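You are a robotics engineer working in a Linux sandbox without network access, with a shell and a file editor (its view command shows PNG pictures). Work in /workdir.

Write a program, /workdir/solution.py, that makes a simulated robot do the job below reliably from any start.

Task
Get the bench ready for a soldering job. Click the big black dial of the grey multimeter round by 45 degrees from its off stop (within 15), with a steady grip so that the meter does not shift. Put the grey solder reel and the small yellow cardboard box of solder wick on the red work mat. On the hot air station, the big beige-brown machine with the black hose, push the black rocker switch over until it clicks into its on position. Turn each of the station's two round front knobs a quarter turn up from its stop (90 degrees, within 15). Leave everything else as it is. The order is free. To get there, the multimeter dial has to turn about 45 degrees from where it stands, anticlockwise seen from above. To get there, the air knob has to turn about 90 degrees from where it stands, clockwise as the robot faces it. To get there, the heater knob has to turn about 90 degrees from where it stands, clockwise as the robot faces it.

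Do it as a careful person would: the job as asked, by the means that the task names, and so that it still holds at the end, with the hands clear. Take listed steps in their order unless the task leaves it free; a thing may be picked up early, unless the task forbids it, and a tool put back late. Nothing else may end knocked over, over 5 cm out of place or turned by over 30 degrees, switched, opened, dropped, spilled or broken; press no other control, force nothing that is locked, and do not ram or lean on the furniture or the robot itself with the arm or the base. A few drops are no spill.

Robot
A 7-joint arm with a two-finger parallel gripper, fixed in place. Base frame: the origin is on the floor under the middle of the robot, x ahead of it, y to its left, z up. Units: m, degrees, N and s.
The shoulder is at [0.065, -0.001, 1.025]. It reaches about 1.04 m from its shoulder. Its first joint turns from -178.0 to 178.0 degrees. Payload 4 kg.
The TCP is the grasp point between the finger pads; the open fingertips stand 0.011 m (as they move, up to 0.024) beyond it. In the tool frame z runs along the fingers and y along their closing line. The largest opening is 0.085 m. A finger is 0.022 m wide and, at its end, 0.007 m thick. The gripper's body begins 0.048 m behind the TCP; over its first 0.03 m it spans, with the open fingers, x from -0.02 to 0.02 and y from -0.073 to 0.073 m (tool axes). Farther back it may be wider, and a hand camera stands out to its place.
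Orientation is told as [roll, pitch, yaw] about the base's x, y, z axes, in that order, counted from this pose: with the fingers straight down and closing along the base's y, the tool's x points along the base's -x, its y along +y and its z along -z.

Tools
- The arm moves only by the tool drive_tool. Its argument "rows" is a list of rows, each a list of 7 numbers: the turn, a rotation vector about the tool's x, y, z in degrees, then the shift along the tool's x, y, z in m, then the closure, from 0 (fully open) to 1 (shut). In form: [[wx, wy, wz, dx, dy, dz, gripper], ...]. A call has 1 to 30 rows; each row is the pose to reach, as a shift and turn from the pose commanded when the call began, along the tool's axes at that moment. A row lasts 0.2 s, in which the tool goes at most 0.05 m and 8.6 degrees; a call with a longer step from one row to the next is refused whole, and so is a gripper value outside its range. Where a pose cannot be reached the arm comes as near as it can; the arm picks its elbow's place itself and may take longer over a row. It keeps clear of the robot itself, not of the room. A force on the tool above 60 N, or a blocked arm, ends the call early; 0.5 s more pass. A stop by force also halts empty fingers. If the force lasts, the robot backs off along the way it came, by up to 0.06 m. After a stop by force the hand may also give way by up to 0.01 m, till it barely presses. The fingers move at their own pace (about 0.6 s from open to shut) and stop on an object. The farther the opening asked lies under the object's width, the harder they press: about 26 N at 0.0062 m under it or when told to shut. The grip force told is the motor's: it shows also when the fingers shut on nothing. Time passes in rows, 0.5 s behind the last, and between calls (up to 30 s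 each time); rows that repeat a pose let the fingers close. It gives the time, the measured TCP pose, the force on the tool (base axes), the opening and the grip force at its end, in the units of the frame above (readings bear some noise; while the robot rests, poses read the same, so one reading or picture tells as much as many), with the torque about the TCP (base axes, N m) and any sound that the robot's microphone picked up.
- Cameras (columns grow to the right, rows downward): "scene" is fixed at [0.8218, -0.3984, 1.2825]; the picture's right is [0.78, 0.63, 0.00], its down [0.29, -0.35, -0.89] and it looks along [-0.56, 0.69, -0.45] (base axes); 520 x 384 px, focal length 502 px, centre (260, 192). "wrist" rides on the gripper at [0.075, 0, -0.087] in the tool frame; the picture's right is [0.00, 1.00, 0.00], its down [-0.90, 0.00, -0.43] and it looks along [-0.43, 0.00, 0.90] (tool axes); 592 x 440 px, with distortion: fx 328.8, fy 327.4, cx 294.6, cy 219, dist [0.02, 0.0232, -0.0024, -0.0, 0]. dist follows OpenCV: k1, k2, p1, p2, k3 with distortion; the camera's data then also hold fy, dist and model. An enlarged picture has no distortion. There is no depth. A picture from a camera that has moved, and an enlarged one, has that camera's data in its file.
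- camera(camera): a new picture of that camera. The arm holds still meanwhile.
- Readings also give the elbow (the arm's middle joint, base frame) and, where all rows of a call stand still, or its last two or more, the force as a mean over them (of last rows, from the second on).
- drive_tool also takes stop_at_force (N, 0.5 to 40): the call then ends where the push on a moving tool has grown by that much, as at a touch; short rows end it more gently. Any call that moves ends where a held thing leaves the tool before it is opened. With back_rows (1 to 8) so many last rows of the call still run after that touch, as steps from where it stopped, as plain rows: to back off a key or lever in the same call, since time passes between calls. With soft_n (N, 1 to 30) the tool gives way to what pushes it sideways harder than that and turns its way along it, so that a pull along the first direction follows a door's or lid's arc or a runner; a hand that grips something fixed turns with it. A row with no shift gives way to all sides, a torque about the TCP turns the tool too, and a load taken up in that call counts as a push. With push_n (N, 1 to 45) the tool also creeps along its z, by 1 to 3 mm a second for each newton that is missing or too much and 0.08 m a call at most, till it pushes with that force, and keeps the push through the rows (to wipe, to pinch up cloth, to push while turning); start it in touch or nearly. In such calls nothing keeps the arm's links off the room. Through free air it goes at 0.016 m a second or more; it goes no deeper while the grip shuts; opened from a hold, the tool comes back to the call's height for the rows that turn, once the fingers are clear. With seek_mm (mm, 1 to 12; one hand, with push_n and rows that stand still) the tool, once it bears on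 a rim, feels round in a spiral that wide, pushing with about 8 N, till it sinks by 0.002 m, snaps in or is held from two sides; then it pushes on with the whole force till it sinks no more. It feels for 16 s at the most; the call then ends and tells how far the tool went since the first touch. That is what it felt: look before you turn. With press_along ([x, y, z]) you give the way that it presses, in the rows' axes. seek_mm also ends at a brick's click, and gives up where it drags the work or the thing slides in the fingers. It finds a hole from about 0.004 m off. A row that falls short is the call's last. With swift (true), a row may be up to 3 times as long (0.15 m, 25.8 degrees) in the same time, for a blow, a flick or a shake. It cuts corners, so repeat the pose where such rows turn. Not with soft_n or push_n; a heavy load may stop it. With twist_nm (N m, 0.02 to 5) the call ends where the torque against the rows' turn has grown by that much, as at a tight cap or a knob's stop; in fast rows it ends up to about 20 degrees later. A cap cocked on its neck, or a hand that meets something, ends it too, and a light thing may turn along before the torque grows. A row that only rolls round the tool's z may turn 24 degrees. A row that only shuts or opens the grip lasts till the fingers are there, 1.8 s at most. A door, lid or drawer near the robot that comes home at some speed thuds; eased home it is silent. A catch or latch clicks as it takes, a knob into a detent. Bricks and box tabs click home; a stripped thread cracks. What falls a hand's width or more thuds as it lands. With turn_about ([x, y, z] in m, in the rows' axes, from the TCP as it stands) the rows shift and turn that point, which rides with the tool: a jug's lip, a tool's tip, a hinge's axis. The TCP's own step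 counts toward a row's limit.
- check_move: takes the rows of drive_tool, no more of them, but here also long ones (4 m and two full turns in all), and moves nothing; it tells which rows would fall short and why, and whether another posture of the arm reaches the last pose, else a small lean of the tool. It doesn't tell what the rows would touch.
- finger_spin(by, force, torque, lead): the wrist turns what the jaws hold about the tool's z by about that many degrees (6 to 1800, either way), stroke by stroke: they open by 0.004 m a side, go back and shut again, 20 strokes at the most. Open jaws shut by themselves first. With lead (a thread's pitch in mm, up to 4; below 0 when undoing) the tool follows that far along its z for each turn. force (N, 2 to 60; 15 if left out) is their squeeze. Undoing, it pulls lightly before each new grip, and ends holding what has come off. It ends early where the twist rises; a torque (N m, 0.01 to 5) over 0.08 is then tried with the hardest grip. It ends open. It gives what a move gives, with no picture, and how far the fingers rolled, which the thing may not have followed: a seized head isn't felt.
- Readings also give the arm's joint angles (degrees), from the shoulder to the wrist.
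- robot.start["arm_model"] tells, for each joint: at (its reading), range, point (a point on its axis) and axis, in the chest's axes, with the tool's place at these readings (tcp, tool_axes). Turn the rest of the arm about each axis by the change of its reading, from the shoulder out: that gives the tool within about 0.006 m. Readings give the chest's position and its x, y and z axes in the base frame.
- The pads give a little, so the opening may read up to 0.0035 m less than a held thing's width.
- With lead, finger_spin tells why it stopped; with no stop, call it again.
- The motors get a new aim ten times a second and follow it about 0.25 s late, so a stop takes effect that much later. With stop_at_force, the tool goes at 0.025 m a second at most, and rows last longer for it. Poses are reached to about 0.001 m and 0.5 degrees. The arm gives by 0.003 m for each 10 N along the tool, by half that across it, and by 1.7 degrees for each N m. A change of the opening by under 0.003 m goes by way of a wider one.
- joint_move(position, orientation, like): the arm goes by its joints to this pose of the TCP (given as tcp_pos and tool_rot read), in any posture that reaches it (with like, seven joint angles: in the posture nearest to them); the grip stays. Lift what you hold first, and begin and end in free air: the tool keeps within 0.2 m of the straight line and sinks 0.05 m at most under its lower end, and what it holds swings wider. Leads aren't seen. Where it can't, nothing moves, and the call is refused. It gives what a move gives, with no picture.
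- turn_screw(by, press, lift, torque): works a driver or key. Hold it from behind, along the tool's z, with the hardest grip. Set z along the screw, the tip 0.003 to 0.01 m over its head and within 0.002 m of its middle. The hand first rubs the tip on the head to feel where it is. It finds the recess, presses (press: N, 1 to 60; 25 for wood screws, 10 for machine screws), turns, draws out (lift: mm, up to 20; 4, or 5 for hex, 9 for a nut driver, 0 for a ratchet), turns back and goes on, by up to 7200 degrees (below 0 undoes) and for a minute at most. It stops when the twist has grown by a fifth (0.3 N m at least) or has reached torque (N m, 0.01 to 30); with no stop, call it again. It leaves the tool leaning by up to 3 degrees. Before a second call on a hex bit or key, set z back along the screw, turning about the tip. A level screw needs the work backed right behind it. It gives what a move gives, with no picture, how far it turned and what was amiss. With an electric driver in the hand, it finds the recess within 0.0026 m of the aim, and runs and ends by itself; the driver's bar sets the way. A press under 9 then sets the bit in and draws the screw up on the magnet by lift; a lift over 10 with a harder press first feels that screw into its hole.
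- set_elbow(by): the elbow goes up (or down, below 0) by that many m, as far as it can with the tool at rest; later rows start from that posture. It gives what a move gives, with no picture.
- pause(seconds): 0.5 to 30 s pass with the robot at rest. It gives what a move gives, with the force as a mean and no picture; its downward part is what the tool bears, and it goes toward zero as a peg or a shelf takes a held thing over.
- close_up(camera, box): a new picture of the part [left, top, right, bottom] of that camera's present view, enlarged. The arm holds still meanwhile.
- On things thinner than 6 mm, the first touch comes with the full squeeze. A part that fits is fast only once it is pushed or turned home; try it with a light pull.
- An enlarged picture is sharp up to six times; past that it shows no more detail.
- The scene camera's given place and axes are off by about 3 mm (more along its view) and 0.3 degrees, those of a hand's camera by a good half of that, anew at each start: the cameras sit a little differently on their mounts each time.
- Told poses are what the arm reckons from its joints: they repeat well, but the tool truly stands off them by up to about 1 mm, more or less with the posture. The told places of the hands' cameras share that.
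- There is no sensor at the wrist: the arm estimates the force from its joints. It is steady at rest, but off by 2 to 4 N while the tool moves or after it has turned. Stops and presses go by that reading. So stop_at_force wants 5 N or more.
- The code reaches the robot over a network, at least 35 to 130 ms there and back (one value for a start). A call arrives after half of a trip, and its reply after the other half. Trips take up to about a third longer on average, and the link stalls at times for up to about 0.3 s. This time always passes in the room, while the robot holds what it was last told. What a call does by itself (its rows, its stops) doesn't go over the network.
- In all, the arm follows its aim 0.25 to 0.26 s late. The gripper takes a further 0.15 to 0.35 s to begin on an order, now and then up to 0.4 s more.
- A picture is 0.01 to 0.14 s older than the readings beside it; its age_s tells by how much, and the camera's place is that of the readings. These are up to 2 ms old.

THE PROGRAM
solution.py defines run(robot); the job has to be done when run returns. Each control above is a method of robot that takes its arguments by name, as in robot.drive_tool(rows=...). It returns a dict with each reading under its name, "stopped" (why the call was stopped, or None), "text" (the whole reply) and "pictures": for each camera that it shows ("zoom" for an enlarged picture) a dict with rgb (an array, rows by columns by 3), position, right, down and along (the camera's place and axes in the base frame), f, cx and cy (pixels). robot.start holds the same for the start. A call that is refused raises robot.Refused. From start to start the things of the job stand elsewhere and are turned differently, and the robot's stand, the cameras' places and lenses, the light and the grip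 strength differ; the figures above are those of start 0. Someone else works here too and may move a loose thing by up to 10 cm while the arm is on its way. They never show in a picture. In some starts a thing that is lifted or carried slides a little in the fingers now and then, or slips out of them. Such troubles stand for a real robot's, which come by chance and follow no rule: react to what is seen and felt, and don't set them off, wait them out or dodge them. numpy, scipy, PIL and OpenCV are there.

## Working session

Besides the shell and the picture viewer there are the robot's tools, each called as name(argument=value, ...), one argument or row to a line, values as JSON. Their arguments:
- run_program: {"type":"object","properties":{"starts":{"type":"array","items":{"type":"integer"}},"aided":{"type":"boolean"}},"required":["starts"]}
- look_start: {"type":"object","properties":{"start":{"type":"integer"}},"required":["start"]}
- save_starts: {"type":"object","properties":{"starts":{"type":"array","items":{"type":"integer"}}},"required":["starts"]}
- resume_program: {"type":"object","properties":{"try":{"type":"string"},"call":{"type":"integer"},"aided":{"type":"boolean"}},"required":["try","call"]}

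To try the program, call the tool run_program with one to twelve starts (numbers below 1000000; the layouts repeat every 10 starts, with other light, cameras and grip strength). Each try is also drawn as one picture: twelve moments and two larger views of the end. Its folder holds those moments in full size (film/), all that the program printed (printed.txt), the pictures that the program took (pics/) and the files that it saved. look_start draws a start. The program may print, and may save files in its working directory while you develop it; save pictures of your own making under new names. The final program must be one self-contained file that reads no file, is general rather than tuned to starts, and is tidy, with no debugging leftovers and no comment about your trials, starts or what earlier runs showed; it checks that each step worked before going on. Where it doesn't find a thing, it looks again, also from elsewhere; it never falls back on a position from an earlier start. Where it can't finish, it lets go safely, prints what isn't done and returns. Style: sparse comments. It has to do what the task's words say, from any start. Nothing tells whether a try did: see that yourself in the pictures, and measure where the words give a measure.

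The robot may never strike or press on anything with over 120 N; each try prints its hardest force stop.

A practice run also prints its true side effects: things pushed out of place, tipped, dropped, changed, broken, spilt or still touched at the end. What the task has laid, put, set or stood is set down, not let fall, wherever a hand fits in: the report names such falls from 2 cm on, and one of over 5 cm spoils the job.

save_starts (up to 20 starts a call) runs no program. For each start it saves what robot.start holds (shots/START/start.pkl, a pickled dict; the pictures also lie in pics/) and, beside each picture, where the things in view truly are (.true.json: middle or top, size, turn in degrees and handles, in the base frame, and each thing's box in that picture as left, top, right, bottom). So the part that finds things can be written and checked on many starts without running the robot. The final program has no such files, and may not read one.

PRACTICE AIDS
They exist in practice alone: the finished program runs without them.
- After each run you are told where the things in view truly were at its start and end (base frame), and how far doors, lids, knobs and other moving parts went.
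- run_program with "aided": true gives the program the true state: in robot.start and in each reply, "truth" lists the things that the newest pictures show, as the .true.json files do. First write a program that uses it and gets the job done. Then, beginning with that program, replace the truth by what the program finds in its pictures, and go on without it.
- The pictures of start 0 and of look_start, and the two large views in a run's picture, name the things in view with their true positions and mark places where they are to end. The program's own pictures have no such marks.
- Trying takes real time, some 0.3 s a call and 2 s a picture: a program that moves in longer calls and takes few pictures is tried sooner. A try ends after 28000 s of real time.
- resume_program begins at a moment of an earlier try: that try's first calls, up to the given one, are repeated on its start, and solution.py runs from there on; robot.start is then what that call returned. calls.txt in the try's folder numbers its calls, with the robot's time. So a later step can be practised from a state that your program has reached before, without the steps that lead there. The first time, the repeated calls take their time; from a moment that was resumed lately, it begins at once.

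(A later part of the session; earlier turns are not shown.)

View /workdir/pics/m.png

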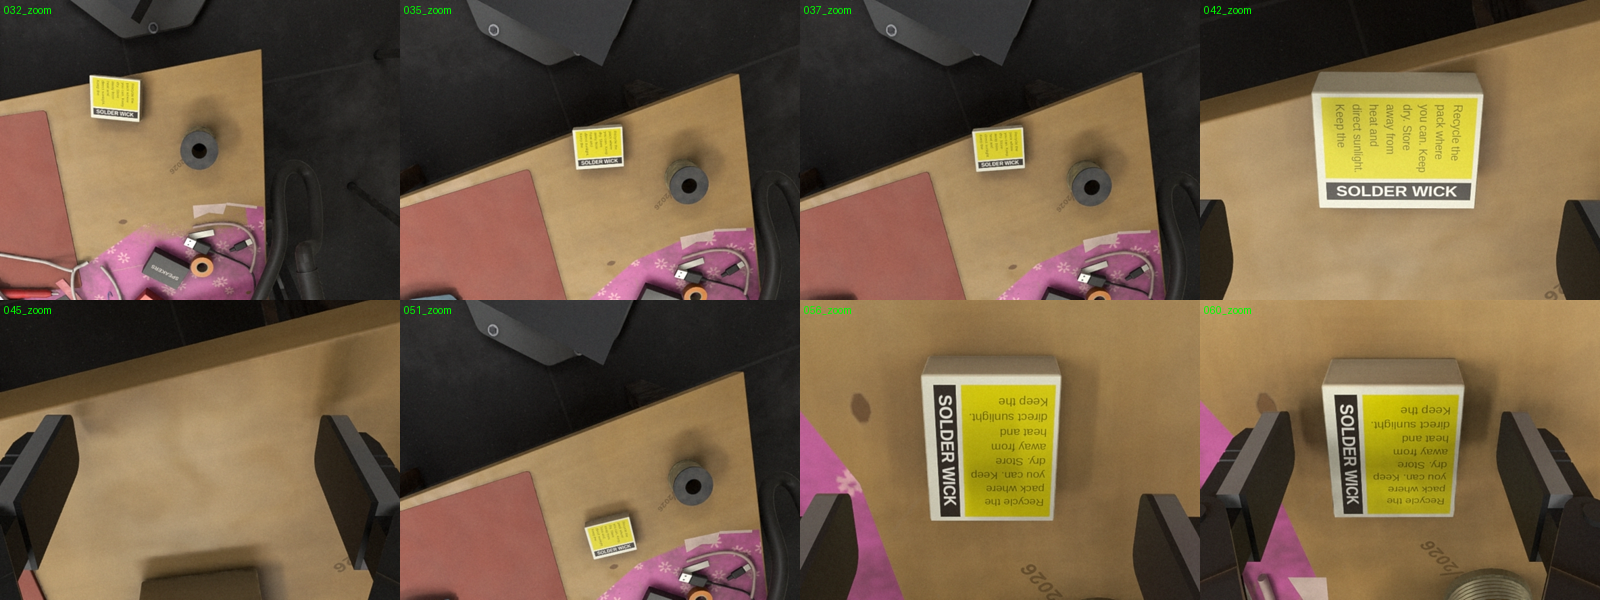

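View /workdir/pics/ends.png

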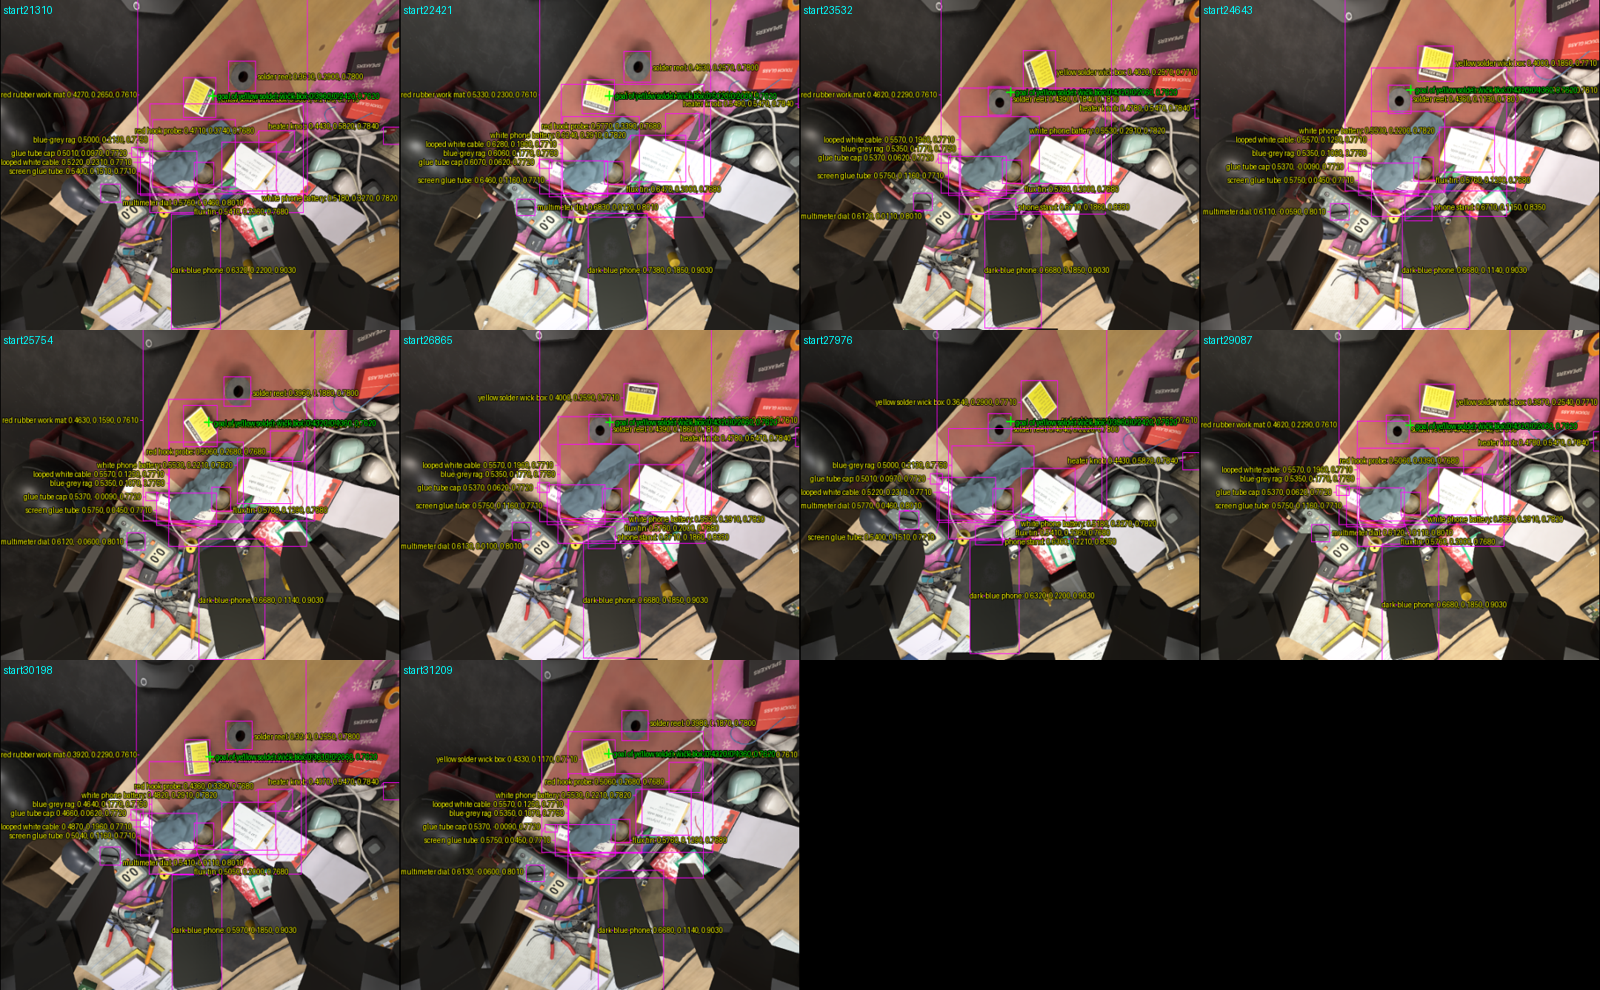

